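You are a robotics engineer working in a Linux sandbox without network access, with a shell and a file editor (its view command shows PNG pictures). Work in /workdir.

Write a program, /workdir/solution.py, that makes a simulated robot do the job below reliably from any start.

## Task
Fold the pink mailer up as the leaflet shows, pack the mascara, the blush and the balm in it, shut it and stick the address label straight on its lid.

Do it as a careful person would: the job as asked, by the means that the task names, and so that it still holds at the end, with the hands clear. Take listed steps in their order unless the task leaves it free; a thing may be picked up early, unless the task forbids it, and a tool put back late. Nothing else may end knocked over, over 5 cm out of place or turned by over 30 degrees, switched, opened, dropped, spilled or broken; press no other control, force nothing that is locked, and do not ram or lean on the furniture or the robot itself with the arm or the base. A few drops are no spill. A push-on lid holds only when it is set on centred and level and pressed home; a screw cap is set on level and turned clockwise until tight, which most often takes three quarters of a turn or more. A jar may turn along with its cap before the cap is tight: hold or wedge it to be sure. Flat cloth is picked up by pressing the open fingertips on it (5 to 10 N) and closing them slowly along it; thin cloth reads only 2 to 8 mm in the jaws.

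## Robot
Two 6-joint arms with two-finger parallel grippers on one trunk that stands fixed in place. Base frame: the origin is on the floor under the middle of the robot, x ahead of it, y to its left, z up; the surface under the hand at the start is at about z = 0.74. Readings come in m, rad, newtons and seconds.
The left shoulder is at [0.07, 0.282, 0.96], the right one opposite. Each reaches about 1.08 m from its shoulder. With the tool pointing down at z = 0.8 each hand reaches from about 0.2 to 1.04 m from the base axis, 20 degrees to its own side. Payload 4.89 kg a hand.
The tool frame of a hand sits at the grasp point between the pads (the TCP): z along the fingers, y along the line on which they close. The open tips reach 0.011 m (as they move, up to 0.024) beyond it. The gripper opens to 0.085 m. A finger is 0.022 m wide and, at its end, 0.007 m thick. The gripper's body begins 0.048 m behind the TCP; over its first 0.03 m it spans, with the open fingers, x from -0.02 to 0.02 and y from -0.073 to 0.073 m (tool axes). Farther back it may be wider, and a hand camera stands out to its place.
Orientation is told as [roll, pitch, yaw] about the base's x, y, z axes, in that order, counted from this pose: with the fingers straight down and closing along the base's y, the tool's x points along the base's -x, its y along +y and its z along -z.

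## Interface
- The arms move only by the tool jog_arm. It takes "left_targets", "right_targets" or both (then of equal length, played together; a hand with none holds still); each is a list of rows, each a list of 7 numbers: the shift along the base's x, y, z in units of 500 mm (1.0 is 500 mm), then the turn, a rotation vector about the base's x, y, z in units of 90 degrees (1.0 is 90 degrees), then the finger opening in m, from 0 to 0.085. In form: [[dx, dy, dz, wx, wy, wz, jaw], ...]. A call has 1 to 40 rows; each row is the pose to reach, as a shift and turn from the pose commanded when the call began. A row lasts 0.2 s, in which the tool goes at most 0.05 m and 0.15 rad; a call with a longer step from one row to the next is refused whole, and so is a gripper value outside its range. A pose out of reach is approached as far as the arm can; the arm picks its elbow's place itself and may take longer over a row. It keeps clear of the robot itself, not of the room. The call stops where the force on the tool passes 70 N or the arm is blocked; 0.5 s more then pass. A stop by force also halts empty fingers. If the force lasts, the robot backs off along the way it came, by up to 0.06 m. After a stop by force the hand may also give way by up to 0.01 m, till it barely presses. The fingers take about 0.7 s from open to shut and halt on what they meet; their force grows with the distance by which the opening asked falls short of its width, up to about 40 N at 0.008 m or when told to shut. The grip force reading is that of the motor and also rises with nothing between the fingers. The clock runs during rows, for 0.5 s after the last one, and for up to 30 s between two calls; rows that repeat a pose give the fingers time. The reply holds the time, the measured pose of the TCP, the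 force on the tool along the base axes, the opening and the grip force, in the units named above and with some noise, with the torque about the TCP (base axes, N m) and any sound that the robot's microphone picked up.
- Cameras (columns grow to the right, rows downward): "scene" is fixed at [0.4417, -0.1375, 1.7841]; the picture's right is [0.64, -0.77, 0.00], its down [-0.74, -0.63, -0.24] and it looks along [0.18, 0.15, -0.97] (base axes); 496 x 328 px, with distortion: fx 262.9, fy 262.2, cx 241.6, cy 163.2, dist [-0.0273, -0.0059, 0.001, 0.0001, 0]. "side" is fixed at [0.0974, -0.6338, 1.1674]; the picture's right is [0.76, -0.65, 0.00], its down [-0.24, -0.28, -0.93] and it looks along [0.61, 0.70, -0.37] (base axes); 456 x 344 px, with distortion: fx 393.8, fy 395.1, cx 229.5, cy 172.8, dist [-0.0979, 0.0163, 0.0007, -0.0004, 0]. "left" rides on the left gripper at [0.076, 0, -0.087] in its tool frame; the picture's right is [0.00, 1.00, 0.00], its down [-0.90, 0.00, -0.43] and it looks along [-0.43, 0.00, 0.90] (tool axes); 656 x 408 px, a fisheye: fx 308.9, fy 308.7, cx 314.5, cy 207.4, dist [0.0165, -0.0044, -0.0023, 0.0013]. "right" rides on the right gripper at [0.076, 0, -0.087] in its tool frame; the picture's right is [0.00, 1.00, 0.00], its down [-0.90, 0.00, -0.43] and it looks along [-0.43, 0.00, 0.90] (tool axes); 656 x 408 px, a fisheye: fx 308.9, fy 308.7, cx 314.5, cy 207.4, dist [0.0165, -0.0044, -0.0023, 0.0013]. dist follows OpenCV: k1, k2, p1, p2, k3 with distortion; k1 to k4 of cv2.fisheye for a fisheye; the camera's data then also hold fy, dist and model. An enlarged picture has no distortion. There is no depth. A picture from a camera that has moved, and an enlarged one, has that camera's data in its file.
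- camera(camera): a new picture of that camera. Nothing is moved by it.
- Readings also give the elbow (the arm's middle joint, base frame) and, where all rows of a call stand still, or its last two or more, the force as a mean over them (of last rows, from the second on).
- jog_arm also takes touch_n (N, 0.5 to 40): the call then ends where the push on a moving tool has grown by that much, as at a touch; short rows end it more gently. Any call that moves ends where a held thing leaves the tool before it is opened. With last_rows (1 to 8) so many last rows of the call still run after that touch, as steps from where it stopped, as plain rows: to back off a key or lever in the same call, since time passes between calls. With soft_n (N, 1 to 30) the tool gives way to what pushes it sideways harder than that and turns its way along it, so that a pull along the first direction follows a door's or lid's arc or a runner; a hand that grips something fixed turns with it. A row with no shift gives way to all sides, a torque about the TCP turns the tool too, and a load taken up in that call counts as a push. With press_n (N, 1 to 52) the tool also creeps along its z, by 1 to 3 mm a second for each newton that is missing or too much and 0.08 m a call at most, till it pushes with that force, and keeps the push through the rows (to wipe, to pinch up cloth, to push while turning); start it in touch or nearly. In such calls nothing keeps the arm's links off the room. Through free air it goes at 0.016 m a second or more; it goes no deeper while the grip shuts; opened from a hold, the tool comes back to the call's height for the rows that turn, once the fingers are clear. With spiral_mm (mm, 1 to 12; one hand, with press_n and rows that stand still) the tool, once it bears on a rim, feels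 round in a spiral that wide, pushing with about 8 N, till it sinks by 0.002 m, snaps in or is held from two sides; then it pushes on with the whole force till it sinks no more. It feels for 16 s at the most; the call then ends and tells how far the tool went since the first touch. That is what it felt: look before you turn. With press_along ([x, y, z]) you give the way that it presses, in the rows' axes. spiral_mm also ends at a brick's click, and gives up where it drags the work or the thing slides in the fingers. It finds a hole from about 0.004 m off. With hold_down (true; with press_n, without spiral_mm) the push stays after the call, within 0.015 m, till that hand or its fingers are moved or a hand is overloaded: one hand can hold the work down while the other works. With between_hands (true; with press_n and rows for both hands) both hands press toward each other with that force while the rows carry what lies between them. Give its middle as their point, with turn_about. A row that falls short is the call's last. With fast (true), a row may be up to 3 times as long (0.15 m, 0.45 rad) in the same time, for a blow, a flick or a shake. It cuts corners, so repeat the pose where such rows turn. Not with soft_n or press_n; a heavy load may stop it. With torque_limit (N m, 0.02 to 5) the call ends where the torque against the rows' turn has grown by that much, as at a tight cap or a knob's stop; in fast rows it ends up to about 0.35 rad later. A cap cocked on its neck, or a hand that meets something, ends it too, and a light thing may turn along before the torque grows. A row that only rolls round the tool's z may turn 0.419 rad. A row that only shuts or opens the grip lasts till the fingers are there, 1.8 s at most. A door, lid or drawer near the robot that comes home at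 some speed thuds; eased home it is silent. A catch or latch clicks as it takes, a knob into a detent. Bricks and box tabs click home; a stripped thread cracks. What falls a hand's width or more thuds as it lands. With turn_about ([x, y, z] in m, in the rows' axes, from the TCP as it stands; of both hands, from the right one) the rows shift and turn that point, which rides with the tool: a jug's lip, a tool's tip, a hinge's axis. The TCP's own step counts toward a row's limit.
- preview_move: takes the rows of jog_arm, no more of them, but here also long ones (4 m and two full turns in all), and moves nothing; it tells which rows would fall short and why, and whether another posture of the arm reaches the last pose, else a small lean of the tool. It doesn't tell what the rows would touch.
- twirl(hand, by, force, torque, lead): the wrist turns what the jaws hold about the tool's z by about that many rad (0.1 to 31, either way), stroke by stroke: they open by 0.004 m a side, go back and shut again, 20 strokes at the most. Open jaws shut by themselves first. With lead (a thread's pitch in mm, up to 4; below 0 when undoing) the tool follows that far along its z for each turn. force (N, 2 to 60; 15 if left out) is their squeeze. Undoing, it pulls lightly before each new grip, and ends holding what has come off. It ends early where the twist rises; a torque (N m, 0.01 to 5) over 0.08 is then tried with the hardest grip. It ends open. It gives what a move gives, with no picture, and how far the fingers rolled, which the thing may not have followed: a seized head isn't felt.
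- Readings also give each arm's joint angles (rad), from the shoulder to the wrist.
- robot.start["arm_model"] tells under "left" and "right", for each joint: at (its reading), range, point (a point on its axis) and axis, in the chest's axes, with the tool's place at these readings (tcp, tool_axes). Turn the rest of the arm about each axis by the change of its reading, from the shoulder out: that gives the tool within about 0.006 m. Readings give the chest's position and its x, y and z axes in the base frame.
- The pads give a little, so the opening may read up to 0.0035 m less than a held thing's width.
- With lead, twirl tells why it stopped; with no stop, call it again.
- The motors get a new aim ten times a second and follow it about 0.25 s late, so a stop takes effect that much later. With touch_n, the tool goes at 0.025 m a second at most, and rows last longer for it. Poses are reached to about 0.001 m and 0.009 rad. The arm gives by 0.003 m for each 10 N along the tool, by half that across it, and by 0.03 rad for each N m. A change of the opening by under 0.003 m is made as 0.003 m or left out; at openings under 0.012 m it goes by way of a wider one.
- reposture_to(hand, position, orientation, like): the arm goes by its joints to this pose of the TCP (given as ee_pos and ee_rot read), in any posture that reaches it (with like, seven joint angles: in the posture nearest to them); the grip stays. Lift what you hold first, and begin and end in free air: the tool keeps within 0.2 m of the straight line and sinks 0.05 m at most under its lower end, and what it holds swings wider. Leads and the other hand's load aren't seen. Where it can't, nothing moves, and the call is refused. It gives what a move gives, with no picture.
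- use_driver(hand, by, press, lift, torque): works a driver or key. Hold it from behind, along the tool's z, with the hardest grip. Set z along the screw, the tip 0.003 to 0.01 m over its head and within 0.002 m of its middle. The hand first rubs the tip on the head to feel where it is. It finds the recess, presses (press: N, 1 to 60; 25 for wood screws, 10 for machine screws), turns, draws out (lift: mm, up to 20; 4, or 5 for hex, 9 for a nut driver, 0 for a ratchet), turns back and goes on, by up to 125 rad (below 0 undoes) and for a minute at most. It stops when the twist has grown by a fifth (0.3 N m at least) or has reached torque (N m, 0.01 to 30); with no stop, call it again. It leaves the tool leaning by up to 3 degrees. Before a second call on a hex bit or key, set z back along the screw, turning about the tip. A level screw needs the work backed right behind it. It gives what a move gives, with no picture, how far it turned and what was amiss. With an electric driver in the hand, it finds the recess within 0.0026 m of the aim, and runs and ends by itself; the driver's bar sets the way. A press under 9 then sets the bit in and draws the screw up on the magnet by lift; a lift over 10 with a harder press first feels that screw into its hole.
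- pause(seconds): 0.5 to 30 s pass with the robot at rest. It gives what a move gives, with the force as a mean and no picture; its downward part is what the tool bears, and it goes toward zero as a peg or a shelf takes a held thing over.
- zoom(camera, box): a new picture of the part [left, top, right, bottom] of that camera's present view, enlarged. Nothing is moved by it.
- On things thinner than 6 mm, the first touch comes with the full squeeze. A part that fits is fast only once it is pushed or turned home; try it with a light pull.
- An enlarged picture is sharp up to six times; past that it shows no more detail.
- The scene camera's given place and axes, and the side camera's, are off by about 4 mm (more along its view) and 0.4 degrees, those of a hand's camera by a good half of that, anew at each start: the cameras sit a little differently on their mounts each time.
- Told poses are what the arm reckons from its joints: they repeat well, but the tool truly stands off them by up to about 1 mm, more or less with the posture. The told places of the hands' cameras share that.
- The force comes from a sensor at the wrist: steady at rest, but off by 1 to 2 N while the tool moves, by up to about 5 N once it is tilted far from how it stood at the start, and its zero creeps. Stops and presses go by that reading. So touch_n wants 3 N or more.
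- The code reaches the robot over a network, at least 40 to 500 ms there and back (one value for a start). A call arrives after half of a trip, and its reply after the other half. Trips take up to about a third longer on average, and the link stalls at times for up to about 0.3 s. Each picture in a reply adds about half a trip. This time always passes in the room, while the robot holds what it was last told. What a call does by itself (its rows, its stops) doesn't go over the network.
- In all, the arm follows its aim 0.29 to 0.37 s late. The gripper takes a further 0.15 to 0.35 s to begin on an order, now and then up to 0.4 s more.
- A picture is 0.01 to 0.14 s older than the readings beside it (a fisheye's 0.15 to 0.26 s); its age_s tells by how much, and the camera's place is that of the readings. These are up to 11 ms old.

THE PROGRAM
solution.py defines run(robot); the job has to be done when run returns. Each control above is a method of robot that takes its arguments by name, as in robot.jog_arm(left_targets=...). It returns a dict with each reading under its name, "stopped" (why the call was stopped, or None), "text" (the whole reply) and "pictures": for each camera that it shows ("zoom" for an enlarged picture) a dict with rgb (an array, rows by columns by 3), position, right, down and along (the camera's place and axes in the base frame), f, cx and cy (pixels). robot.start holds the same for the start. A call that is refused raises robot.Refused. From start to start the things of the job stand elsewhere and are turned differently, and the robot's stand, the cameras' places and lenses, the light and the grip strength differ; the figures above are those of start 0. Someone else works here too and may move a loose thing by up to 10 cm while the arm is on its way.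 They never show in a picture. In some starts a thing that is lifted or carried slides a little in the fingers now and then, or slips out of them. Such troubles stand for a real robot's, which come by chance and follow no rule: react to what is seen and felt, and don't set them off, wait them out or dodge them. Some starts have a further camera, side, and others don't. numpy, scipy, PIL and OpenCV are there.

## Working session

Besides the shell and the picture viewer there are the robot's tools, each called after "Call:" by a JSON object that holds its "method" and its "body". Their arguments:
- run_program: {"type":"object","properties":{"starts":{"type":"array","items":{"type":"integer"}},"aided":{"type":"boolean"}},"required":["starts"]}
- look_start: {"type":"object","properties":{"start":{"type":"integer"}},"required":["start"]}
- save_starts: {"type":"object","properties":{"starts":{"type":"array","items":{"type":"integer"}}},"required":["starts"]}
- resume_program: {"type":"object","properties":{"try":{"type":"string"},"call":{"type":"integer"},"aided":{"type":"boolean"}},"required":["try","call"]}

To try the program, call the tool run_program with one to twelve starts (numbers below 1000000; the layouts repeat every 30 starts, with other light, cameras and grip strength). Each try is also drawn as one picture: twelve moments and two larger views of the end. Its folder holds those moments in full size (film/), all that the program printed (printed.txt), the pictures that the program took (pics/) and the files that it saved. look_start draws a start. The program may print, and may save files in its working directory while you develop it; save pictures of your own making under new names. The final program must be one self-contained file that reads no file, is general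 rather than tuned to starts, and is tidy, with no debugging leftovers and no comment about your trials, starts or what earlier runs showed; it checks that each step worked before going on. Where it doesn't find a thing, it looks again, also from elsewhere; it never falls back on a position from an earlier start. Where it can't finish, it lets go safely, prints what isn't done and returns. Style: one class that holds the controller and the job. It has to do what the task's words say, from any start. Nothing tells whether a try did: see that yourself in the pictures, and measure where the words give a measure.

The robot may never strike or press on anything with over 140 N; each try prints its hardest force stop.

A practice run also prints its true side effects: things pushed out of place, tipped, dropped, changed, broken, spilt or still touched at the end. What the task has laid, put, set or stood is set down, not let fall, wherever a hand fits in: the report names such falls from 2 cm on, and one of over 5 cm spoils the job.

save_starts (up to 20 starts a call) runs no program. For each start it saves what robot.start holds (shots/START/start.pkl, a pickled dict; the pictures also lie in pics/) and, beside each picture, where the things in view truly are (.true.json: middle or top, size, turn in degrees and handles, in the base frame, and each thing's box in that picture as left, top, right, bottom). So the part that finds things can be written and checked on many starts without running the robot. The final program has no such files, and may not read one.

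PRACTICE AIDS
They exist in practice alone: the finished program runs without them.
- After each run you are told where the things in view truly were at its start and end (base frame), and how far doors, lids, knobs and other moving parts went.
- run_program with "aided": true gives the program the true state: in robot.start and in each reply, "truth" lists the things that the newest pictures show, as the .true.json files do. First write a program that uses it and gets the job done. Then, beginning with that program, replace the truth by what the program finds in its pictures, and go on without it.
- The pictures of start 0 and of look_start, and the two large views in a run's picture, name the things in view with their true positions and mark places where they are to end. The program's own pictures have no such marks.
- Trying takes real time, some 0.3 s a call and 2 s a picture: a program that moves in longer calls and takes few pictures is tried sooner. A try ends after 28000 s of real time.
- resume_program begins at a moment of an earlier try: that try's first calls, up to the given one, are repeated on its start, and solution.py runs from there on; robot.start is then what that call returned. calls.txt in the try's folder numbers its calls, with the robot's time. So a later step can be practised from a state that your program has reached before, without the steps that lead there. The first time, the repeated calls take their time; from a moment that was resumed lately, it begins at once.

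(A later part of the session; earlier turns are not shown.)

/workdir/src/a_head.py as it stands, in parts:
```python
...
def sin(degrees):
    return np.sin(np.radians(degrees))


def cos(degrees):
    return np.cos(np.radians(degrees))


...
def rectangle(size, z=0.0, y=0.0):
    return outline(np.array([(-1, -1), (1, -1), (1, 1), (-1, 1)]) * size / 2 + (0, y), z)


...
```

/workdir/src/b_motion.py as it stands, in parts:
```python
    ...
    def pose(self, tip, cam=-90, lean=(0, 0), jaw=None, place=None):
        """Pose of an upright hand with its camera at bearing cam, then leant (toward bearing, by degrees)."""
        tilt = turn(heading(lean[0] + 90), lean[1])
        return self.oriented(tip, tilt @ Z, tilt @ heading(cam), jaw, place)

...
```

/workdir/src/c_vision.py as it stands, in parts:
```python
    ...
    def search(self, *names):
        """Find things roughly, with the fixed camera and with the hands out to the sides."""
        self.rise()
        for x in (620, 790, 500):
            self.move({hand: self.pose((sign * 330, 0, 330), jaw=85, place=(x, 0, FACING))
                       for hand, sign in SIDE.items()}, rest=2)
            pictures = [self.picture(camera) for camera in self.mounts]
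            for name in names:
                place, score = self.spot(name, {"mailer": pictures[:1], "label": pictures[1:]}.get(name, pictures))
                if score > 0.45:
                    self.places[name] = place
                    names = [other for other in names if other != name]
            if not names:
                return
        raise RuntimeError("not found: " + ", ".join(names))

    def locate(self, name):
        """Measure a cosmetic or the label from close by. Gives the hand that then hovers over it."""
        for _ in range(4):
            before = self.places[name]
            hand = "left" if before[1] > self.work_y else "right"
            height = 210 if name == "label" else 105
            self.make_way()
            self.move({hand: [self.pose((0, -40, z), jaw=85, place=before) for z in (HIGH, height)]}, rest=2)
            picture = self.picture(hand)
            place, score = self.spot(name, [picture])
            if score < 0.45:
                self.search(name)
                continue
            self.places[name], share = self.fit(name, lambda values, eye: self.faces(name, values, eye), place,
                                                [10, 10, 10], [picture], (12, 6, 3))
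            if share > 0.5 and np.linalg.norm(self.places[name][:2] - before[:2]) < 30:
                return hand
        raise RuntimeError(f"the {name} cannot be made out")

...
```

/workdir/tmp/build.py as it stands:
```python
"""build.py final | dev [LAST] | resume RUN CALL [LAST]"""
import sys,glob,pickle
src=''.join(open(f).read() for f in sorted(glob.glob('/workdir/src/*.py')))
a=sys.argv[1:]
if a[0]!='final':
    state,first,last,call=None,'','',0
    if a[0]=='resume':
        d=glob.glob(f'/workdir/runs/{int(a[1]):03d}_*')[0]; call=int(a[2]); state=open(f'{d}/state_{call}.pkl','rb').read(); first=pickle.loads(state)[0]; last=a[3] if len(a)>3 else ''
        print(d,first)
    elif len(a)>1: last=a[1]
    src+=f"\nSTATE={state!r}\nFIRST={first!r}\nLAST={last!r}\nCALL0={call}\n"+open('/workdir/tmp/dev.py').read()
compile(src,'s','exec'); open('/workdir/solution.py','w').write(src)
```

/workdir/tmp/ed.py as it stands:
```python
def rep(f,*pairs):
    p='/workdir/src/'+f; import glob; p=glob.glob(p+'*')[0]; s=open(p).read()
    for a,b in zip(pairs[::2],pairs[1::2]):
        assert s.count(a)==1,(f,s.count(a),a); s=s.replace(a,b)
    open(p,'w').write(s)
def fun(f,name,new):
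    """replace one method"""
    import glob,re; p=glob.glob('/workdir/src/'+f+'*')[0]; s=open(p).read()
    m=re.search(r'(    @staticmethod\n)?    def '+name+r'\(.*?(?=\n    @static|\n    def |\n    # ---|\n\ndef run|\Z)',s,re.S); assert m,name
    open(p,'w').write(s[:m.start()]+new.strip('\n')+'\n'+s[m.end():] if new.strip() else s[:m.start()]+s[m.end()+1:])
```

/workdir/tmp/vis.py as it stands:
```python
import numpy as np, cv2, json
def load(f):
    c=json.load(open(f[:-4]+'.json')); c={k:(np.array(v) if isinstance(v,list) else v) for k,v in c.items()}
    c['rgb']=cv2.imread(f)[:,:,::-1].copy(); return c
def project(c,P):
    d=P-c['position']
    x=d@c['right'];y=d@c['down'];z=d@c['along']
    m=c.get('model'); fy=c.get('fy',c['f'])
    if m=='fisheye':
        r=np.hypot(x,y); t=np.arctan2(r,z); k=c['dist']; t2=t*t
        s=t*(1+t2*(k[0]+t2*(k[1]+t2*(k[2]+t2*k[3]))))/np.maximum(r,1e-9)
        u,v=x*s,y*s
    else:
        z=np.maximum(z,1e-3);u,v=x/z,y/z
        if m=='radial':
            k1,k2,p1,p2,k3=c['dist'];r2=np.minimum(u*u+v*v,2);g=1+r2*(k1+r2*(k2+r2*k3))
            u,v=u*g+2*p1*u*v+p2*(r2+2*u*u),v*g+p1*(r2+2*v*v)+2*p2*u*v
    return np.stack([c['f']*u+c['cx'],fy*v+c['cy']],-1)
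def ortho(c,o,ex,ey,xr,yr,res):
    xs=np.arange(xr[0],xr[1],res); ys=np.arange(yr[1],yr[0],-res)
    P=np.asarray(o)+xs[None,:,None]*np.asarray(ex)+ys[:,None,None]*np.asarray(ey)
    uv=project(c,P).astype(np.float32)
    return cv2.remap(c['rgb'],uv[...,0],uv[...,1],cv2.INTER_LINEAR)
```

Call:
{"method": "run_program", "body": {"starts": [0,3], "aided": true}}

```text
start 0: the program ran to its end; ended at 204 s after 186 calls; force stops 0; side effects: none; picture: runs/054_start0/film.png
truly, at the start (base frame, m): pink mailer middle [0.607, 0.121, 0.741], turned -96.0 degrees; mascara middle [0.802, 0.377, 0.749], turned -144.0 degrees; pink mailer inside top [0.611, 0.12, 0.743], turned -96.0 degrees; blush middle [0.52, 0.375, 0.748], turned -165.0 degrees; balm middle [0.535, -0.276, 0.748], turned 145.0 degrees; address label middle [0.731, -0.249, 0.815], turned -53.0 degrees; pink mailer left inner wall middle [0.629, 0.324, 0.741], turned to 0.0 degrees (shut 90.0, open 0.0); pink mailer left wall top middle [0.626, 0.29, 0.741], turned to 0.0 degrees (shut 90.0, open 0.0); pink mailer left back ear middle [0.712, 0.237, 0.741], turned to 0.0 degrees (shut 90.0, open 0.0); pink mailer left outer wall middle [0.622, 0.255, 0.741], turned to 0.0 degrees (shut 90.0, open 0.0); pink mailer right inner wall middle [0.585, -0.082, 0.741], turned to 0.0 degrees (shut 90.0, open 0.0); pink mailer right wall top middle [0.589, -0.048, 0.741], turned to 0.0 degrees (shut 90.0, open 0.0); label feeder middle [0.759, -0.229, 0.777], turned -53.0 degrees; pink mailer left lid wing middle [0.804, 0.215, 0.741], turned to 0.0 degrees (shut 90.0, open 0.0); pink mailer right outer wall middle [0.592, -0.013, 0.741], turned to 0.0 degrees (shut 90.0,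 open 0.0); pink mailer left front ear middle [0.53, 0.257, 0.741], turned to -0.0 degrees (shut 90.0, open 0.0)
truly, at the end (base frame, m): pink mailer middle [0.607, 0.121, 0.741], turned -96.0 degrees; mascara middle [0.802, 0.377, 0.749], turned -144.0 degrees; pink mailer inside top [0.611, 0.12, 0.743], turned -96.0 degrees; blush middle [0.52, 0.375, 0.748], turned -165.0 degrees; balm middle [0.535, -0.276, 0.748], turned 145.0 degrees; address label middle [0.731, -0.249, 0.815], turned -53.0 degrees; label feeder middle [0.759, -0.229, 0.777], turned -53.0 degrees; pink mailer left lid wing middle [0.804, 0.215, 0.741], turned to 0.0 degrees (shut 90.0, open 0.0); pink mailer left back ear middle [0.712, 0.237, 0.741], turned to 0.0 degrees (shut 90.0, open 0.0); pink mailer left inner wall middle [0.629, 0.324, 0.741], turned to 0.0 degrees (shut 90.0, open 0.0); pink mailer left wall top middle [0.626, 0.29, 0.741], turned to 0.0 degrees (shut 90.0, open 0.0); pink mailer left outer wall middle [0.622, 0.255, 0.741], turned to 0.0 degrees (shut 90.0, open 0.0); pink mailer lid middle [0.79, 0.101, 0.741], turned to -0.0 degrees (shut 90.0, open 0.0); pink mailer back wall middle [0.7, 0.111, 0.741], turned to -0.0 degrees (shut 90.0, open 0.0); leaflet middle [1.059, 0.126, 0.873], turned -100.0 degrees; pink mailer tuck flap middle [0.878, 0.091, 0.741], turned to -0.0 degrees (shut 90.0, open 0.0)
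truly, parts that move: pink mailer left inner wall turns from 90 (shut) to 0 (open) degrees: 0 at the start, 0 to 0 on the way, 0 at the end; pink mailer left wall top turns from 90 (shut) to 0 (open) degrees: 0 at the start, 0 to 0 on the way, 0 at the end; pink mailer left back ear turns from 90 (shut) to 0 (open) degrees: 0 at the start, 0 to 0 on the way, 0 at the end; pink mailer left outer wall turns from 90 (shut) to 0 (open) degrees: 0 at the start, 0 to 0 on the way, 0 at the end; pink mailer right inner wall turns from 90 (shut) to 0 (open) degrees: 0 at the start, 0 to 0 on the way, 0 at the end; pink mailer right wall top turns from 90 (shut) to 0 (open) degrees: 0 at the start, 0 to 0 on the way, 0 at the end; pink mailer left lid wing turns from 90 (shut) to 0 (open) degrees: 0 at the start, 0 to 0 on the way, 0 at the end; pink mailer right outer wall turns from 90 (shut) to 0 (open) degrees: 0 at the start, 0 to 0 on the way, 0 at the end
Could not find everything: the label cannot be made out
Could not find everything: the label cannot be made out
Could not find everything: the label cannot be made out
Giving up (no success in 3 tries). Not done: find everything; make room for the mailer; fold the front wall up; raise the back wall; fold the back wall up; fold the right ears in; fold the left ears in; raise the left side wall; lock the right side wall; lock the left side wall; crease the tuck flap; pack the blush; pack the mascara; pack the balm; shut the lid; lay the label on the lid; press the label on
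calls 186 t=204 real 256s M607,121,-96

start 3: the program ran to its end; ended at 241 s after 186 calls; force stops 0; side effects: none; picture: runs/054_start3/film.png
truly, at the start (base frame, m): pink mailer middle [0.634, 0.009, 0.741], turned 116.0 degrees; mascara middle [0.621, 0.385, 0.749], turned 121.0 degrees; pink mailer inside top [0.63, 0.007, 0.743], turned 116.0 degrees; blush middle [0.484, 0.336, 0.748], turned -98.0 degrees; balm middle [0.516, -0.283, 0.748], turned -41.0 degrees; address label middle [0.807, -0.313, 0.815], turned -108.0 degrees; pink mailer left back ear middle [0.606, -0.146, 0.741], turned to 0.0 degrees (shut 90.0, open 0.0); pink mailer left inner wall middle [0.722, -0.176, 0.741], turned to 0.0 degrees (shut 90.0, open 0.0); pink mailer left wall top middle [0.707, -0.145, 0.741], turned to 0.0 degrees (shut 90.0, open 0.0); pink mailer left lid wing middle [0.516, -0.175, 0.741], turned to 0.0 degrees (shut 90.0, open 0.0); pink mailer left outer wall middle [0.692, -0.113, 0.741], turned to 0.0 degrees (shut 90.0, open 0.0); pink mailer back wall middle [0.549, -0.032, 0.741], turned to -0.0 degrees (shut 90.0, open 0.0); label feeder middle [0.841, -0.323, 0.777], turned -108.0 degrees; pink mailer left front ear middle [0.771, -0.067, 0.741], turned to -0.0 degrees (shut 90.0, open 0.0); pink mailer lid middle [0.467, -0.071, 0.741], turned to -0.0 degrees (shut 90.0, open 0.0); pink mailer right inner wall middle [0.545, 0.193, 0.741], turned to 0.0 degrees (shut 90.0, open 0.0)
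truly, at the end (base frame, m): pink mailer middle [0.634, 0.009, 0.741], turned 116.0 degrees; mascara middle [0.621, 0.385, 0.749], turned 121.0 degrees; pink mailer inside top [0.63, 0.007, 0.743], turned 116.0 degrees; blush middle [0.484, 0.336, 0.748], turned -98.0 degrees; balm middle [0.516, -0.283, 0.748], turned -41.0 degrees; address label middle [0.807, -0.313, 0.815], turned -108.0 degrees; label feeder middle [0.841, -0.323, 0.777], turned -108.0 degrees; pink mailer left inner wall middle [0.722, -0.176, 0.741], turned to 0.0 degrees (shut 90.0, open 0.0); pink mailer left wall top middle [0.707, -0.145, 0.741], turned to 0.0 degrees (shut 90.0, open 0.0); pink mailer right front ear middle [0.661, 0.163, 0.741], turned to -0.0 degrees (shut 90.0, open 0.0); pink mailer left outer wall middle [0.692, -0.113, 0.741], turned to 0.0 degrees (shut 90.0, open 0.0); leaflet middle [1.007, 0.086, 0.873], turned -72.0 degrees; pink mailer left back ear middle [0.606, -0.146, 0.741], turned to 0.0 degrees (shut 90.0, open 0.0); pink mailer left front ear middle [0.771, -0.067, 0.741], turned to -0.0 degrees (shut 90.0, open 0.0); pink mailer right inner wall middle [0.545, 0.193, 0.741], turned to 0.0 degrees (shut 90.0, open 0.0); pink mailer right wall top middle [0.56, 0.162, 0.741], turned to 0.0 degrees (shut 90.0, open 0.0)
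truly, parts that move: pink mailer left back ear turns from 90 (shut) to 0 (open) degrees: 0 at the start, 0 to 0 on the way, 0 at the end; pink mailer left inner wall turns from 90 (shut) to 0 (open) degrees: 0 at the start, 0 to 0 on the way, 0 at the end; pink mailer left wall top turns from 90 (shut) to 0 (open) degrees: 0 at the start, 0 to 0 on the way, 0 at the end; pink mailer left lid wing turns from 90 (shut) to 0 (open) degrees: 0 at the start, 0 to 0 on the way, 0 at the end; pink mailer left outer wall turns from 90 (shut) to 0 (open) degrees: 0 at the start, 0 to 0 on the way, 0 at the end; pink mailer back wall turns from 90 (shut) to 0 (open) degrees: -0 at the start, -0 to -0 on the way, -0 at the end; pink mailer left front ear turns from 90 (shut) to 0 (open) degrees: -0 at the start, -0 to -0 on the way, -0 at the end; pink mailer lid turns from 90 (shut) to 0 (open) degrees: -0 at the start, -0 to -0 on the way, -0 at the end
Could not find everything: the label cannot be made out
Could not find everything: the label cannot be made out
Could not find everything: the label cannot be made out
Giving up (no success in 3 tries). Not done: find everything; make room for the mailer; fold the front wall up; raise the back wall; fold the back wall up; fold the right ears in; fold the left ears in; raise the left side wall; lock the right side wall; lock the left side wall; crease the tuck flap; pack the blush; pack the mascara; pack the balm; shut the lid; lay the label on the lid; press the label on
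calls 186 t=240 real 275s M634,9,116
```

```bash
cd /workdir; for s in 0 3; do grep '##' runs/054_start$s/log.txt | head -16; done; ls runs/054_start0/pics | grep png | head -20 | tr '\n' ' '; python3 - <<'E'
import cv2,numpy as np,glob
f=[sorted(glob.glob(f'runs/054_start{s}/pics/*right.png'))[-1] for s in (0,3)]
cv2.imwrite('tmp/a.png',np.hstack([cv2.imread(x) for x in f])); print(f)
E
```

```text
## STEP find everything call 0
## spot mailer [604. 116. -95.] 0.93
## spot label [508. 188. -30.] 0.26
## spot blush [516. 368. -70.] 0.87
## spot mascara [796. 376. -50.] 0.87
## spot balm [ 536. -268.  -90.] 0.86
## spot label [ 728. -252.  -55.] 0.66
## calib True {'scene': [0.0, 0.0, 0.0, 0.0, 0.0, 0.0], 'left': [-0.79, 0.09, 0.67, -0.14, 0.03, 0.16], 'right': [1.86, 2.47, -2.13, -0.23, -0.19, -0.02]}
## spot label [ 664. -304.  -50.] 0.16
## spot label [512. 188. -30.] 0.26
## spot label [ 732. -248.  -55.] 0.66
## spot label [ 660. -296.  -55.] 0.16
## spot label [512. 188. -30.] 0.26
## spot label [ 732. -248.  -55.] 0.67
## spot label [ 660. -300.  -55.] 0.16
## spot label [516. 188. -30.] 0.25
## STEP find everything call 0
## spot mailer [636.   4. 115.] 0.94
## spot label [548. 232. -35.] 0.24
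## spot blush [484. 332. -10.] 0.88
## spot mascara [ 620.  384. -150.] 0.87
## spot balm [ 516. -284.  -90.] 0.9
## spot label [ 804. -312. -110.] 0.8
## calib True {'scene': [0.0, 0.0, 0.0, 0.0, 0.0, 0.0], 'left': [2.49, -1.98, 3.81, 0.09, 0.23, 0.3], 'right': [1.98, 1.74, 1.02, 0.04, -0.22, 0.25]}
## spot label [792.  44. -30.] 0.31
## spot label [552. 228. -35.] 0.24
## spot label [ 808. -312. -110.] 0.79
## spot label [796.  48. -30.] 0.32
## spot label [552. 228. -35.] 0.24
## spot label [ 808. -312. -110.] 0.78
## spot label [796.  44. -30.] 0.29
## spot label [552. 224. -35.] 0.24
000_left.png 000_right.png 000_scene.png 000_side.png 002_scene.png 003_left.png 004_right.png 006_scene.png 007_left.png 008_right.png 010_left.png 011_right.png 014_left.png 015_right.png 019_right.png 022_scene.png 023_left.png 024_right.png 026_scene.png 027_left.png ['runs/054_start0/pics/199_right.png', 'runs/054_start3/pics/202_right.png']
```

View /workdir/tmp/a.png

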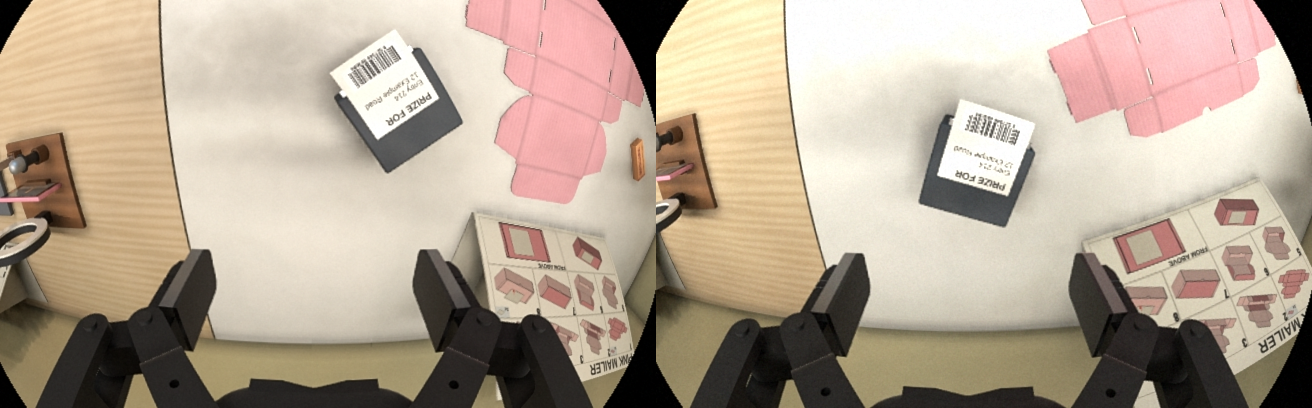

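```bash
cd /workdir; python3 - <<'E'
import sys; sys.path.insert(0,'tmp')
from vis import *
ims=[]
for s,(x,y,a) in((0,(.731,-.249,-53)),(3,(.807,-.313,-108))):
    c=load(f'runs/054_start{s}/pics/019_right.png'); a=np.radians(a)
    im=ortho(c,[x,y,.815],[np.cos(a),np.sin(a),0],[-np.sin(a),np.cos(a),0],(-.08,.08),(-.07,.11),.0004)[:450,:400].copy()
    cv2.rectangle(im,(int(200-45.5/.4),int(275-48/.4)),(int(200+45.5/.4),int(275+48/.4)),(255,0,0),1); ims.append(im)
ims.append(cv2.resize(c['rgb'],(724,450)))
cv2.imwrite('tmp/a.png',np.hstack(ims)[:,:,::-1])
E
```

```text
Traceback (most recent call last):
  File "<stdin>", line 5, in <module>
  File "/workdir/tmp/vis.py", line 3, in load
    c=json.load(open(f[:-4]+'.json')); c={k:(np.array(v) if isinstance(v,list) else v) for k,v in c.items()}
                ~~~~^^^^^^^^^^^^^^^^
FileNotFoundError: [Errno 2] No such file or directory: 'runs/054_start3/pics/019_right.json'
```

View /workdir/tmp/a.png

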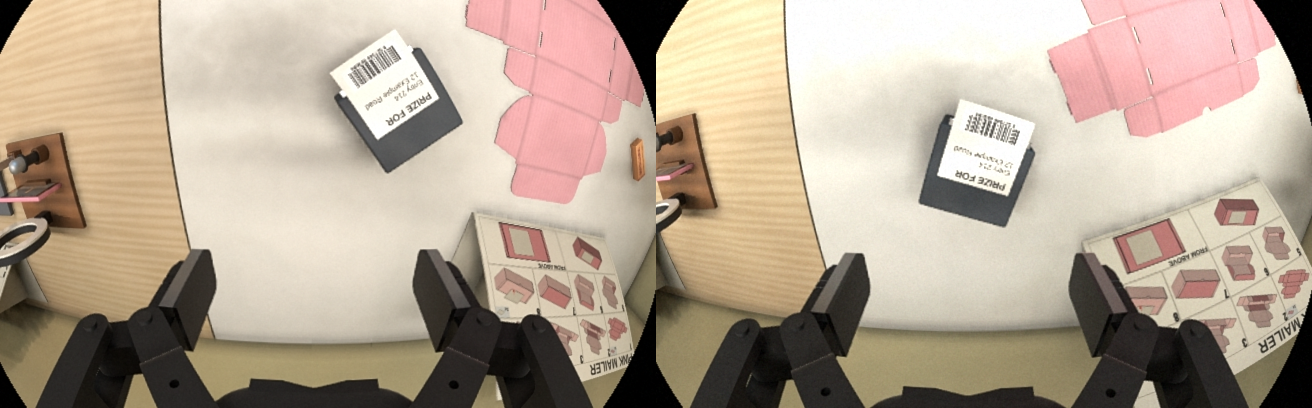

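```bash
cd /workdir; head -26 runs/054_start0/log.txt | grep -v '##' | cut -c1-110 | tail -8;  sed -n 14,22p runs/054_start0/calls.txt | tr '\n' ';'; python3 - <<'E'
import sys,glob; sys.path.insert(0,'tmp')
from vis import *
ims=[]
for s,(x,y,a) in((0,(.731,-.249,-53)),(3,(.807,-.313,-108))):
    c=load(sorted(glob.glob(f'runs/054_start{s}/pics/*_right.png'))[5]); a=np.radians(a)
    im=ortho(c,[x,y,.815],[np.cos(a),np.sin(a),0],[-np.sin(a),np.cos(a),0],(-.08,.08),(-.07,.11),.0004)[:450,:400].copy()
    cv2.rectangle(im,(int(200-45.5/.4),int(275-48/.4)),(int(200+45.5/.4),int(275+48/.4)),(255,0,0),1); ims.append(im)
ims.append(cv2.resize(c['rgb'],(724,450)))
cv2.imwrite('tmp/a.png',np.hstack(ims)[:,:,::-1])
E
```

```text
10 camera t=0 picture:290<view_mailer:484<survey:585<survey:1146
11 camera t=0 picture:290<view_mailer:484<survey:585<survey:1146
12 jog_arm t=15 view_mailer:482<survey:585<survey:1146 L[-114,40,290] F[-1,0,0] w85.3 g0 R[114,60,290] F[0,0,0
13 camera t=0 picture:290<view_mailer:484<survey:585<survey:1146
14 camera t=0 picture:290<view_mailer:484<survey:585<survey:1146
15 jog_arm t=20 make_way:274<locate:534<locate:1139 L[-138,-15,303] F[0,0,0] w85.3 g0 R[339,38,303] F[0,0,0] w
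16 jog_arm t=22 locate:535<locate:1139<survey:589 R[384,130,211] F[0,0,0] w85.3 g0 | M607,121,-96
17 camera t=0 picture:290<locate:536<locate:1139<survey:589
14 15.4 s camera;15 19.9 s jog_arm;16 22.4 s jog_arm;17 22.6 s camera;18 24.0 s jog_arm;19 26.2 s jog_arm;20 26.3 s camera;21 26.5 s camera;22 26.6 s camera;
```

View /workdir/tmp/a.png

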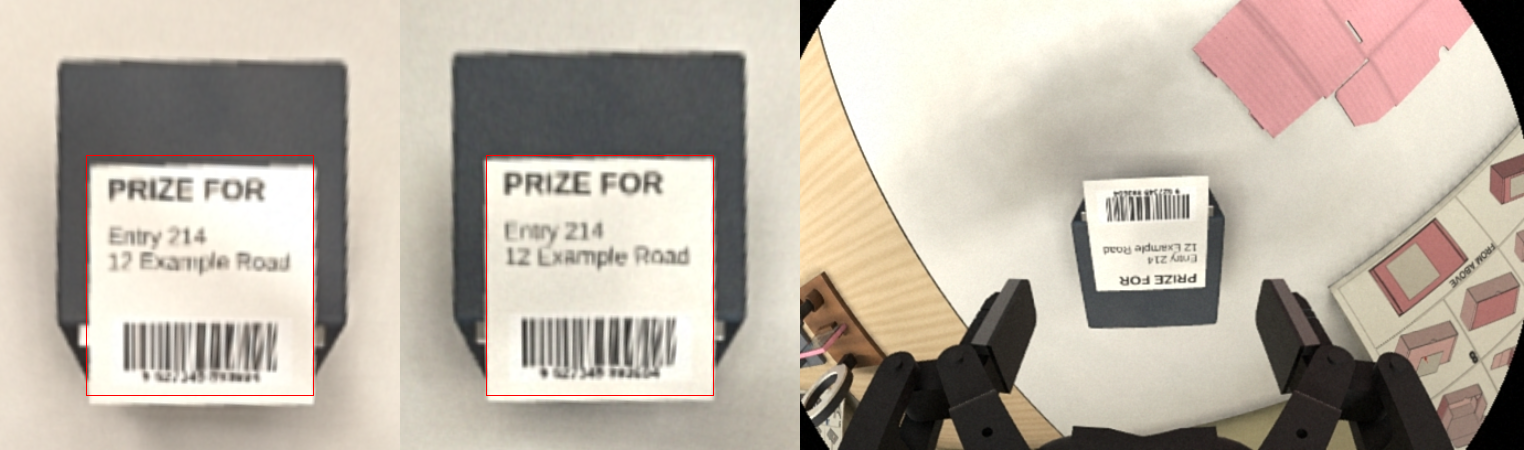

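```bash
cd /workdir; python3 - <<'E'
import sys; sys.path.insert(0,'tmp')
from ed import *
rep('c','''            height = 210 if name == "label" else 105
''','''            y, height = (45, 210) if name == "label" else (-40, 105)
''',"self.pose((0, -40, z), jaw=85","self.pose((0, y, z), jaw=85","for x in (620, 790, 500):","for x in (700, 820, 520):")
E
sed -i 's/t={r.get(.t.,0):.0f} "+.<..join(fr.name+.:.+str(fr.lineno) for fr in traceback.extract_stack()\[-2:-6:-1\] if fr.name not in(.move.,.achieve.,.run.,.devrun.))/t={r.get("t",0):.0f} "+"<".join([fr.name+":"+str(fr.lineno) for fr in traceback.extract_stack()[-2:-6:-1] if fr.name not in("move","achieve","run","act")][:2])/' tmp/dev.py; sed -i "s/r.get(\"t\",0)/r.get('t',0)/" tmp/dev.py
sed -i "s/            s.log.write(t+'\\\\n'); s.log.flush()/            if name!='camera': s.log.write(t+'\\\\n'); s.log.flush()/" tmp/dev.py; python3 tmp/build.py dev; grep -n "log.write\|extract_stack" tmp/dev.py | cut -c1-220
```

```text
13:            j=s.job; t=f"{s.n} {name} t={r.get('t',0):.0f} "+"<".join([fr.name+":"+str(fr.lineno) for fr in traceback.extract_stack()[-2:-6:-1] if fr.name not in("move","achieve","run","act")][:2])
23:            if name!='camera': s.log.write(t+'\n'); s.log.flush()
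35:    def say(s,*a): s.robot.log.write('## '+' '.join(map(str,a))+'\n')
```

Call:
{"method": "run_program", "body": {"starts": [0,3,8], "aided": true}}

```text
start 0: the program ran to its end; ended at 652 s after 294 calls; force stops 0; side effects: none; picture: runs/055_start0/film.png
truly, at the start (base frame, m): pink mailer middle [0.607, 0.121, 0.741], turned -96.0 degrees; mascara middle [0.802, 0.377, 0.749], turned -144.0 degrees; pink mailer inside top [0.611, 0.12, 0.743], turned -96.0 degrees; blush middle [0.52, 0.375, 0.748], turned -165.0 degrees; balm middle [0.535, -0.276, 0.748], turned 145.0 degrees; address label middle [0.731, -0.249, 0.815], turned -53.0 degrees; pink mailer left inner wall middle [0.629, 0.324, 0.741], turned to 0.0 degrees (shut 90.0, open 0.0); pink mailer left wall top middle [0.626, 0.29, 0.741], turned to 0.0 degrees (shut 90.0, open 0.0); pink mailer left back ear middle [0.712, 0.237, 0.741], turned to 0.0 degrees (shut 90.0, open 0.0); pink mailer left outer wall middle [0.622, 0.255, 0.741], turned to 0.0 degrees (shut 90.0, open 0.0); pink mailer right inner wall middle [0.585, -0.082, 0.741], turned to 0.0 degrees (shut 90.0, open 0.0); pink mailer right wall top middle [0.589, -0.048, 0.741], turned to 0.0 degrees (shut 90.0, open 0.0); label feeder middle [0.759, -0.229, 0.777], turned -53.0 degrees; pink mailer left lid wing middle [0.804, 0.215, 0.741], turned to 0.0 degrees (shut 90.0, open 0.0); pink mailer right outer wall middle [0.592, -0.013, 0.741], turned to 0.0 degrees (shut 90.0, open 0.0); pink mailer left front ear middle [0.53, 0.257, 0.741], turned to -0.0 degrees (shut 90.0, open 0.0)
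truly, at the end (base frame, m): pink mailer middle [0.637, 0.038, 0.741], turned -90.0 degrees; mascara middle [0.639, 0.097, 0.752], turned 180.0 degrees; pink mailer inside top [0.641, 0.038, 0.743], turned -90.0 degrees; blush middle [0.642, 0.038, 0.751], turned 179.0 degrees; balm middle [0.618, -0.017, 0.751], turned 146.0 degrees; address label middle [0.638, 0.037, 0.804], turned -90.0 degrees; pink mailer lid middle [0.638, 0.038, 0.802], turned to 91.5 degrees (shut 90.0, open 0.0); pink mailer left wall top middle [0.637, 0.138, 0.805], turned to 80.2 degrees (shut 90.0, open 0.0); pink mailer left lid wing middle [0.638, 0.131, 0.779], turned to 89.1 degrees (shut 90.0, open 0.0); pink mailer front wall middle [0.575, 0.039, 0.773], turned to 89.3 degrees (shut 90.0, open 0.0); pink mailer tuck flap middle [0.578, 0.038, 0.772], turned to 88.1 degrees (shut 90.0, open 0.0); pink mailer right wall top middle [0.637, -0.062, 0.805], turned to 80.3 degrees (shut 90.0, open 0.0); pink mailer left inner wall middle [0.637, 0.135, 0.775], turned to 99.1 degrees (shut 90.0, open 0.0); pink mailer left front ear middle [0.603, 0.139, 0.772], turned to 89.5 degrees (shut 90.0, open 0.0); pink mailer left outer wall middle [0.637, 0.142, 0.773], turned to 89.6 degrees (shut 90.0, open 0.0); pink mailer left back ear middle [0.671, 0.138, 0.771], turned to 89.6 degrees (shut 90.0, open 0.0)
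truly, parts that move: pink mailer left inner wall turns from 90 (shut) to 0 (open) degrees: 0 at the start, 0 to 109.9 on the way, 99.1 at the end; pink mailer left wall top turns from 90 (shut) to 0 (open) degrees: 0 at the start, 0 to 90.4 on the way, 80.2 at the end; pink mailer left back ear turns from 90 (shut) to 0 (open) degrees: 0 at the start, -0.9 to 137 on the way, 89.6 at the end; pink mailer left outer wall turns from 90 (shut) to 0 (open) degrees: 0 at the start, 0 to 90.4 on the way, 89.6 at the end; pink mailer right inner wall turns from 90 (shut) to 0 (open) degrees: 0 at the start, 0 to 108.8 on the way, 99.2 at the end; pink mailer right wall top turns from 90 (shut) to 0 (open) degrees: 0 at the start, 0 to 96.9 on the way, 80.3 at the end; pink mailer left lid wing turns from 90 (shut) to 0 (open) degrees: 0 at the start, 0 to 99.9 on the way, 89.1 at the end; pink mailer right outer wall turns from 90 (shut) to 0 (open) degrees: 0 at the start, 0 to 101.2 on the way, 89.7 at the end
Could not pack the blush: the blush is not in the fingers
calls 294 t=652 real 1064s M637,38,-90 Tflap=88 LWtop=80 LIwall=99 RWtop=80 RIwall=99

start 3: the program ran to its end; ended at 426 s after 197 calls; force stops 0; side effects: gv box is still touched; picture: runs/055_start3/film.png
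truly, at the start (base frame, m): pink mailer middle [0.634, 0.009, 0.741], turned 116.0 degrees; mascara middle [0.621, 0.385, 0.749], turned 121.0 degrees; pink mailer inside top [0.63, 0.007, 0.743], turned 116.0 degrees; blush middle [0.484, 0.336, 0.748], turned -98.0 degrees; balm middle [0.516, -0.283, 0.748], turned -41.0 degrees; address label middle [0.807, -0.313, 0.815], turned -108.0 degrees; pink mailer left back ear middle [0.606, -0.146, 0.741], turned to 0.0 degrees (shut 90.0, open 0.0); pink mailer left inner wall middle [0.722, -0.176, 0.741], turned to 0.0 degrees (shut 90.0, open 0.0); pink mailer left wall top middle [0.707, -0.145, 0.741], turned to 0.0 degrees (shut 90.0, open 0.0); pink mailer left lid wing middle [0.516, -0.175, 0.741], turned to 0.0 degrees (shut 90.0, open 0.0); pink mailer left outer wall middle [0.692, -0.113, 0.741], turned to 0.0 degrees (shut 90.0, open 0.0); pink mailer back wall middle [0.549, -0.032, 0.741], turned to -0.0 degrees (shut 90.0, open 0.0); label feeder middle [0.841, -0.323, 0.777], turned -108.0 degrees; pink mailer left front ear middle [0.771, -0.067, 0.741], turned to -0.0 degrees (shut 90.0, open 0.0); pink mailer lid middle [0.467, -0.071, 0.741], turned to -0.0 degrees (shut 90.0, open 0.0); pink mailer right inner wall middle [0.545, 0.193, 0.741], turned to 0.0 degrees (shut 90.0, open 0.0)
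truly, at the end (base frame, m): pink mailer middle [0.42, 0.022, 0.741], turned -90.0 degrees; mascara middle [0.621, 0.385, 0.749], turned 121.0 degrees; pink mailer inside top [0.424, 0.022, 0.743], turned -90.0 degrees; blush middle [0.484, 0.336, 0.748], turned -98.0 degrees; balm middle [0.516, -0.283, 0.748], turned -41.0 degrees; address label middle [0.807, -0.313, 0.815], turned -108.0 degrees; pink mailer back wall middle [0.495, 0.021, 0.77], turned to 65.1 degrees (shut 90.0, open 0.0); pink mailer right front ear middle [0.347, -0.105, 0.77], turned to -1.2 degrees (shut 90.0, open 0.0); pink mailer front wall middle [0.348, 0.022, 0.771], turned to 69.2 degrees (shut 90.0, open 0.0); pink mailer left outer wall middle [0.421, 0.157, 0.742], turned to 0.0 degrees (shut 90.0, open 0.0); pink mailer left back ear middle [0.496, 0.149, 0.769], turned to -0.8 degrees (shut 90.0, open 0.0); pink mailer right inner wall middle [0.419, -0.182, 0.742], turned to -0.0 degrees (shut 90.0, open 0.0); pink mailer right wall top middle [0.42, -0.148, 0.742], turned to 0.1 degrees (shut 90.0, open 0.0); pink mailer left front ear middle [0.348, 0.15, 0.77], turned to -1.2 degrees (shut 90.0, open 0.0); pink mailer right outer wall middle [0.42, -0.113, 0.742], turned to 0.0 degrees (shut 90.0, open 0.0); pink mailer left wall top middle [0.421, 0.192, 0.742], turned to 0.0 degrees (shut 90.0, open 0.0)
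truly, parts that move: pink mailer left back ear turns from 90 (shut) to 0 (open) degrees: 0 at the start, -0.8 to 0.1 on the way, -0.8 at the end; pink mailer left inner wall turns from 90 (shut) to 0 (open) degrees: 0 at the start, 0 to 0 on the way, -0 at the end; pink mailer left wall top turns from 90 (shut) to 0 (open) degrees: 0 at the start, 0 to 0 on the way, 0 at the end; pink mailer left lid wing turns from 90 (shut) to 0 (open) degrees: 0 at the start, 0 to 37.8 on the way, 17 at the end; pink mailer left outer wall turns from 90 (shut) to 0 (open) degrees: 0 at the start, 0 to 0.1 on the way, 0 at the end; pink mailer back wall turns from 90 (shut) to 0 (open) degrees: -0 at the start, -0.4 to 81.6 on the way, 65.1 at the end; pink mailer left front ear turns from 90 (shut) to 0 (open) degrees: -0 at the start, -1.2 to -0 on the way, -1.2 at the end; pink mailer lid turns from 90 (shut) to 0 (open) degrees: -0 at the start, -0 to 9.6 on the way, 1 at the end
Could not fold the right ears in: a pose was out of reach
Could not fold the right ears in: a pose was out of reach
Could not fold the right ears in: a pose was out of reach
Giving up (a pose was out of reach). Not done: fold the right ears in; fold the left ears in; raise the left side wall; lock the right side wall; lock the left side wall; crease the tuck flap; pack the blush; pack the mascara; pack the balm; shut the lid; lay the label on the lid; press the label on
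calls 197 t=426 real 621s M420,22,-90 Fwall=69 Bwall=65 LLwing=17

start 8: the program ran to its end; ended at 577 s after 261 calls; force stops 2, the hardest at 95 N; side effects: none; picture: runs/055_start8/film.png
truly, at the start (base frame, m): pink mailer middle [0.785, -0.001, 0.741], turned 154.0 degrees; mascara middle [0.761, 0.312, 0.749], turned -66.0 degrees; pink mailer inside top [0.783, -0.004, 0.743], turned 154.0 degrees; blush middle [0.564, 0.341, 0.748], turned -134.0 degrees; balm middle [0.664, -0.39, 0.748], turned 146.0 degrees; address label middle [0.743, -0.376, 0.815], turned -86.0 degrees; pink mailer tuck flap middle [0.665, -0.245, 0.741], turned to -0.0 degrees (shut 90.0, open 0.0); pink mailer right front ear middle [0.711, 0.138, 0.741], turned to -0.0 degrees (shut 90.0, open 0.0); pink mailer right inner wall middle [0.602, 0.09, 0.741], turned to 0.0 degrees (shut 90.0, open 0.0); label feeder middle [0.778, -0.373, 0.777], turned -86.0 degrees; pink mailer right wall top middle [0.633, 0.074, 0.741], turned to 0.0 degrees (shut 90.0, open 0.0); pink mailer right lid wing middle [0.6, -0.116, 0.741], turned to 0.0 degrees (shut 90.0, open 0.0); pink mailer lid middle [0.704, -0.166, 0.741], turned to -0.0 degrees (shut 90.0, open 0.0); pink mailer right outer wall middle [0.664, 0.059, 0.741], turned to 0.0 degrees (shut 90.0, open 0.0); pink mailer left lid wing middle [0.807, -0.218, 0.741], turned to 0.0 degrees (shut 90.0, open 0.0); pink mailer front wall middle [0.826, 0.083, 0.741], turned to 0.0 degrees (shut 90.0, open 0.0)
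truly, at the end (base frame, m): pink mailer middle [0.515, 0.063, 0.741], turned -93.0 degrees; mascara middle [0.769, 0.33, 0.749], turned -67.0 degrees; pink mailer inside top [0.519, 0.063, 0.743], turned -93.0 degrees; blush middle [0.564, 0.341, 0.748], turned -134.0 degrees; balm middle [0.608, -0.42, 0.748], turned 145.0 degrees; address label middle [0.743, -0.376, 0.815], turned -86.0 degrees; pink mailer tuck flap middle [0.691, 0.053, 0.918], turned to 1.2 degrees (shut 90.0, open 0.0); pink mailer left lid wing middle [0.645, 0.17, 0.849], turned to 15.8 degrees (shut 90.0, open 0.0); pink mailer right lid wing middle [0.637, -0.059, 0.845], turned to 1.2 degrees (shut 90.0, open 0.0); pink mailer right inner wall middle [0.507, -0.064, 0.83], turned to 40.3 degrees (shut 90.0, open 0.0); pink mailer lid middle [0.643, 0.056, 0.844], turned to -0.9 degrees (shut 90.0, open 0.0); pink mailer right wall top middle [0.506, -0.075, 0.798], turned to 15.2 degrees (shut 90.0, open 0.0); pink mailer left back ear middle [0.58, 0.175, 0.779], turned to 55.0 degrees (shut 90.0, open 0.0); pink mailer right back ear middle [0.564, -0.049, 0.781], turned to 69.1 degrees (shut 90.0, open 0.0); pink mailer left inner wall middle [0.526, 0.253, 0.794], turned to 1.0 degrees (shut 90.0, open 0.0); pink mailer left front ear middle [0.473, 0.174, 0.779], turned to 73.1 degrees (shut 90.0, open 0.0)
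truly, parts that move: pink mailer tuck flap turns from 90 (shut) to 0 (open) degrees: -0 at the start, -0 to 1.6 on the way, 1.2 at the end; pink mailer right front ear turns from 90 (shut) to 0 (open) degrees: -0 at the start, -0.1 to 138.6 on the way, 74.9 at the end; pink mailer right inner wall turns from 90 (shut) to 0 (open) degrees: 0 at the start, -0.1 to 73.5 on the way, 40.3 at the end; pink mailer right wall top turns from 90 (shut) to 0 (open) degrees: 0 at the start, 0 to 32.8 on the way, 15.2 at the end; pink mailer right lid wing turns from 90 (shut) to 0 (open) degrees: 0 at the start, 0 to 1.2 on the way, 1.2 at the end; pink mailer lid turns from 90 (shut) to 0 (open) degrees: -0 at the start, -0.9 to 9.6 on the way, -0.9 at the end; pink mailer right outer wall turns from 90 (shut) to 0 (open) degrees: 0 at the start, 0 to 102.1 on the way, 57.2 at the end; pink mailer left lid wing turns from 90 (shut) to 0 (open) degrees: 0 at the start, 0 to 37 on the way, 15.8 at the end
Could not lock the right side wall: stopped in row 5 (left hand): the force on the tool passed its limit at 95 N (the readings are from after the stop); the commanded pose is now the measured one
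Could not lock the right side wall: stopped in row 5 (left hand): the force on the tool passed its limit at 70 N (the readings are from after the stop); the commanded pose is now the measured one
Could not lock the right side wall: the inner wall does not roll in
Giving up (no success in 3 tries). Not done: lock the right side wall; lock the left side wall; crease the tuck flap; pack the blush; pack the mascara; pack the balm; shut the lid; lay the label on the lid; press the label on
calls 261 t=576 real 856s M515,63,-93 Fwall=70 Bwall=55 LFear=73 LBear=55 LLwing=16 LOwall=30 RFear=75 RBear=69 ROwall=57 RWtop=15 RIwall=40
```

```bash
cd /workdir; grep '##' runs/055_start0/log.txt | grep -v spot | cut -c4-200
```

```text
STEP find everything call 0
calib True {'scene': [0.0, 0.0, 0.0, 0.0, 0.0, 0.0], 'left': [-0.75, 0.05, 0.54, -0.14, 0.03, 0.23], 'right': [1.66, 2.63, -2.2, -0.22, -0.2, 0.07]}
locate label [ 731.5 -247.9  -53.2] err 0.5,1.1,-0.2
edge 450.0048110300524 work_y 40
look share 0.95 at [607.6, 121.2, -96.4] err 0.6,0.2,-0.4
STEP fold the front wall up call 17
look share 0.95 at [553.7, 44.4, -94.0] err -0.3,0.4,-0.0
look share 0.94 at [551.3, 41.7, -91.5] err 0.3,0.7,-0.5
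look share 0.99 at [553.2, 42.0, -91.5] err 0.2,1.0,-0.5 Fwall 68/69
STEP raise the back wall call 48
look share 0.98 at [469.9, 40.4, -90.4] err 0.9,0.4,-0.4 Fwall 67/69
look share 0.94 at [467.9, 39.4, -90.9] err -0.1,0.4,0.1 Fwall 67/69 Bwall 33/34 LLwing 15/17
STEP fold the back wall up call 74
look share 0.93 at [468.3, 39.2, -90.8] err 0.3,0.2,0.2 Fwall 67/69 Bwall 66/65 LLwing 16/17
STEP fold the right ears in call 86
look share 0.94 at [468.6, 40.6, -90.3] err -0.4,0.6,-0.3 Fwall 60/62 Bwall 59/59 LLwing 16/17 RFear 70/71 RBear 64/69
STEP fold the left ears in call 99
look share 0.93 at [468.9, 40.2, -90.3] err -0.1,0.2,-0.3 Fwall 58/60 Bwall 56/56 LFear 73/73 LBear 70/71 LLwing 14/15 RFear 71/71 RBear 67/69
STEP raise the left side wall call 112
look share 0.93 at [469.1, 40.5, -90.4] err 0.1,0.5,-0.4 Fwall 58/60 Bwall 56/56 LFear 73/73 LBear 71/71 LLwing 14/15 LOwall 41/40 RFear 71/71 RBear 67/69
STEP lock the right side wall call 123
look share 0.90 at [471.2, 35.5, -92.4] err 0.2,0.5,-0.4 Fwall 83/84 Bwall 83/84 LFear 73/74 LBear 71/74 LLwing 13/13 LOwall 31/30 ROwall 87/90 RWtop 100/79 RIwall 88/100
STEP lock the left side wall call 147
look share 0.94 at [476.3, 40.6, -87.1] err 0.3,0.6,-0.1 Fwall 86/86 Bwall 86/86 LLwing 13/13 LOwall 89/90 LWtop 99/80 LIwall 88/99 ROwall 88/90 RWtop 100/79 RIwall 87/100
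STEP crease the tuck flap call 168
look share 0.97 at [639.3, 40.1, -90.5] err 0.3,1.1,-0.5 Fwall 86/87 Bwall 89/88 lid -24/-22 Tflap 67/66 LLwing 13/13 LOwall 89/90 LWtop 99/80 LIwall 87/99 ROwall 88/90 RWtop 100/79 RIwall 87/100
STEP pack the blush call 183
locate blush [520.7 374.8 -74.7] err 0.7,-0.2,0.3
look share 0.98 at [639.5, 40.0, -90.4] err 0.5,1.0,-0.4 Fwall 86/87 Bwall 90/88 lid -24/-22 Tflap 67/66 LLwing 13/13 LOwall 89/90 LWtop 99/80 LIwall 87/99 ROwall 88/90 RWtop 101/79 RIwall 87/100
STEP pack the blush call 195
locate blush [590.6 401.  -75.2] err 0.6,1.0,-0.2
look share 0.97 at [639.6, 40.0, -90.4] err 0.6,1.0,-0.4 Fwall 86/87 Bwall 90/88 lid -24/-22 Tflap 67/66 LLwing 13/13 LOwall 88/90 LWtop 100/80 LIwall 86/99 ROwall 88/90 RWtop 101/79 RIwall 86/100
STEP pack the mascara call 213
locate mascara [802.1 377.3 -53.7] err 0.1,0.3,0.3
look share 0.97 at [639.5, 38.9, -90.5] err 0.5,0.9,-0.5 Fwall 86/87 Bwall 90/88 lid -24/-22 Tflap 67/66 LLwing 13/13 LOwall 89/90 LWtop 100/80 LIwall 86/99 ROwall 88/90 RWtop 102/79 RIwall 85/100
STEP pack the balm call 227
locate balm [ 534.8 -275.7  -90. ] err -0.2,0.3,35.0
look share 0.96 at [639.3, 38.7, -90.5] err 0.3,0.7,-0.5 Fwall 87/87 Bwall 89/88 lid -24/-22 Tflap 67/66 LLwing 13/13 LOwall 89/90 LWtop 101/80 LIwall 85/99 ROwall 88/90 RWtop 102/79 RIwall 85/100
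STEP shut the lid call 241
look share 1.00 at [637.9, 38.5, -90.3] err 0.9,0.5,-0.3 Fwall 89/89 Bwall 89/91 lid 106/91 Tflap 90/89 LLwing 90/89 LOwall 89/90 LWtop 101/80 LIwall 85/99 RLwing 90/89 ROwall 88/90 RWtop 103/80 RI
STEP lay the label on the lid call 257
locate label [ 731.4 -247.9  -53.3] err 0.4,1.1,-0.3
STEP press the label on call 271
```

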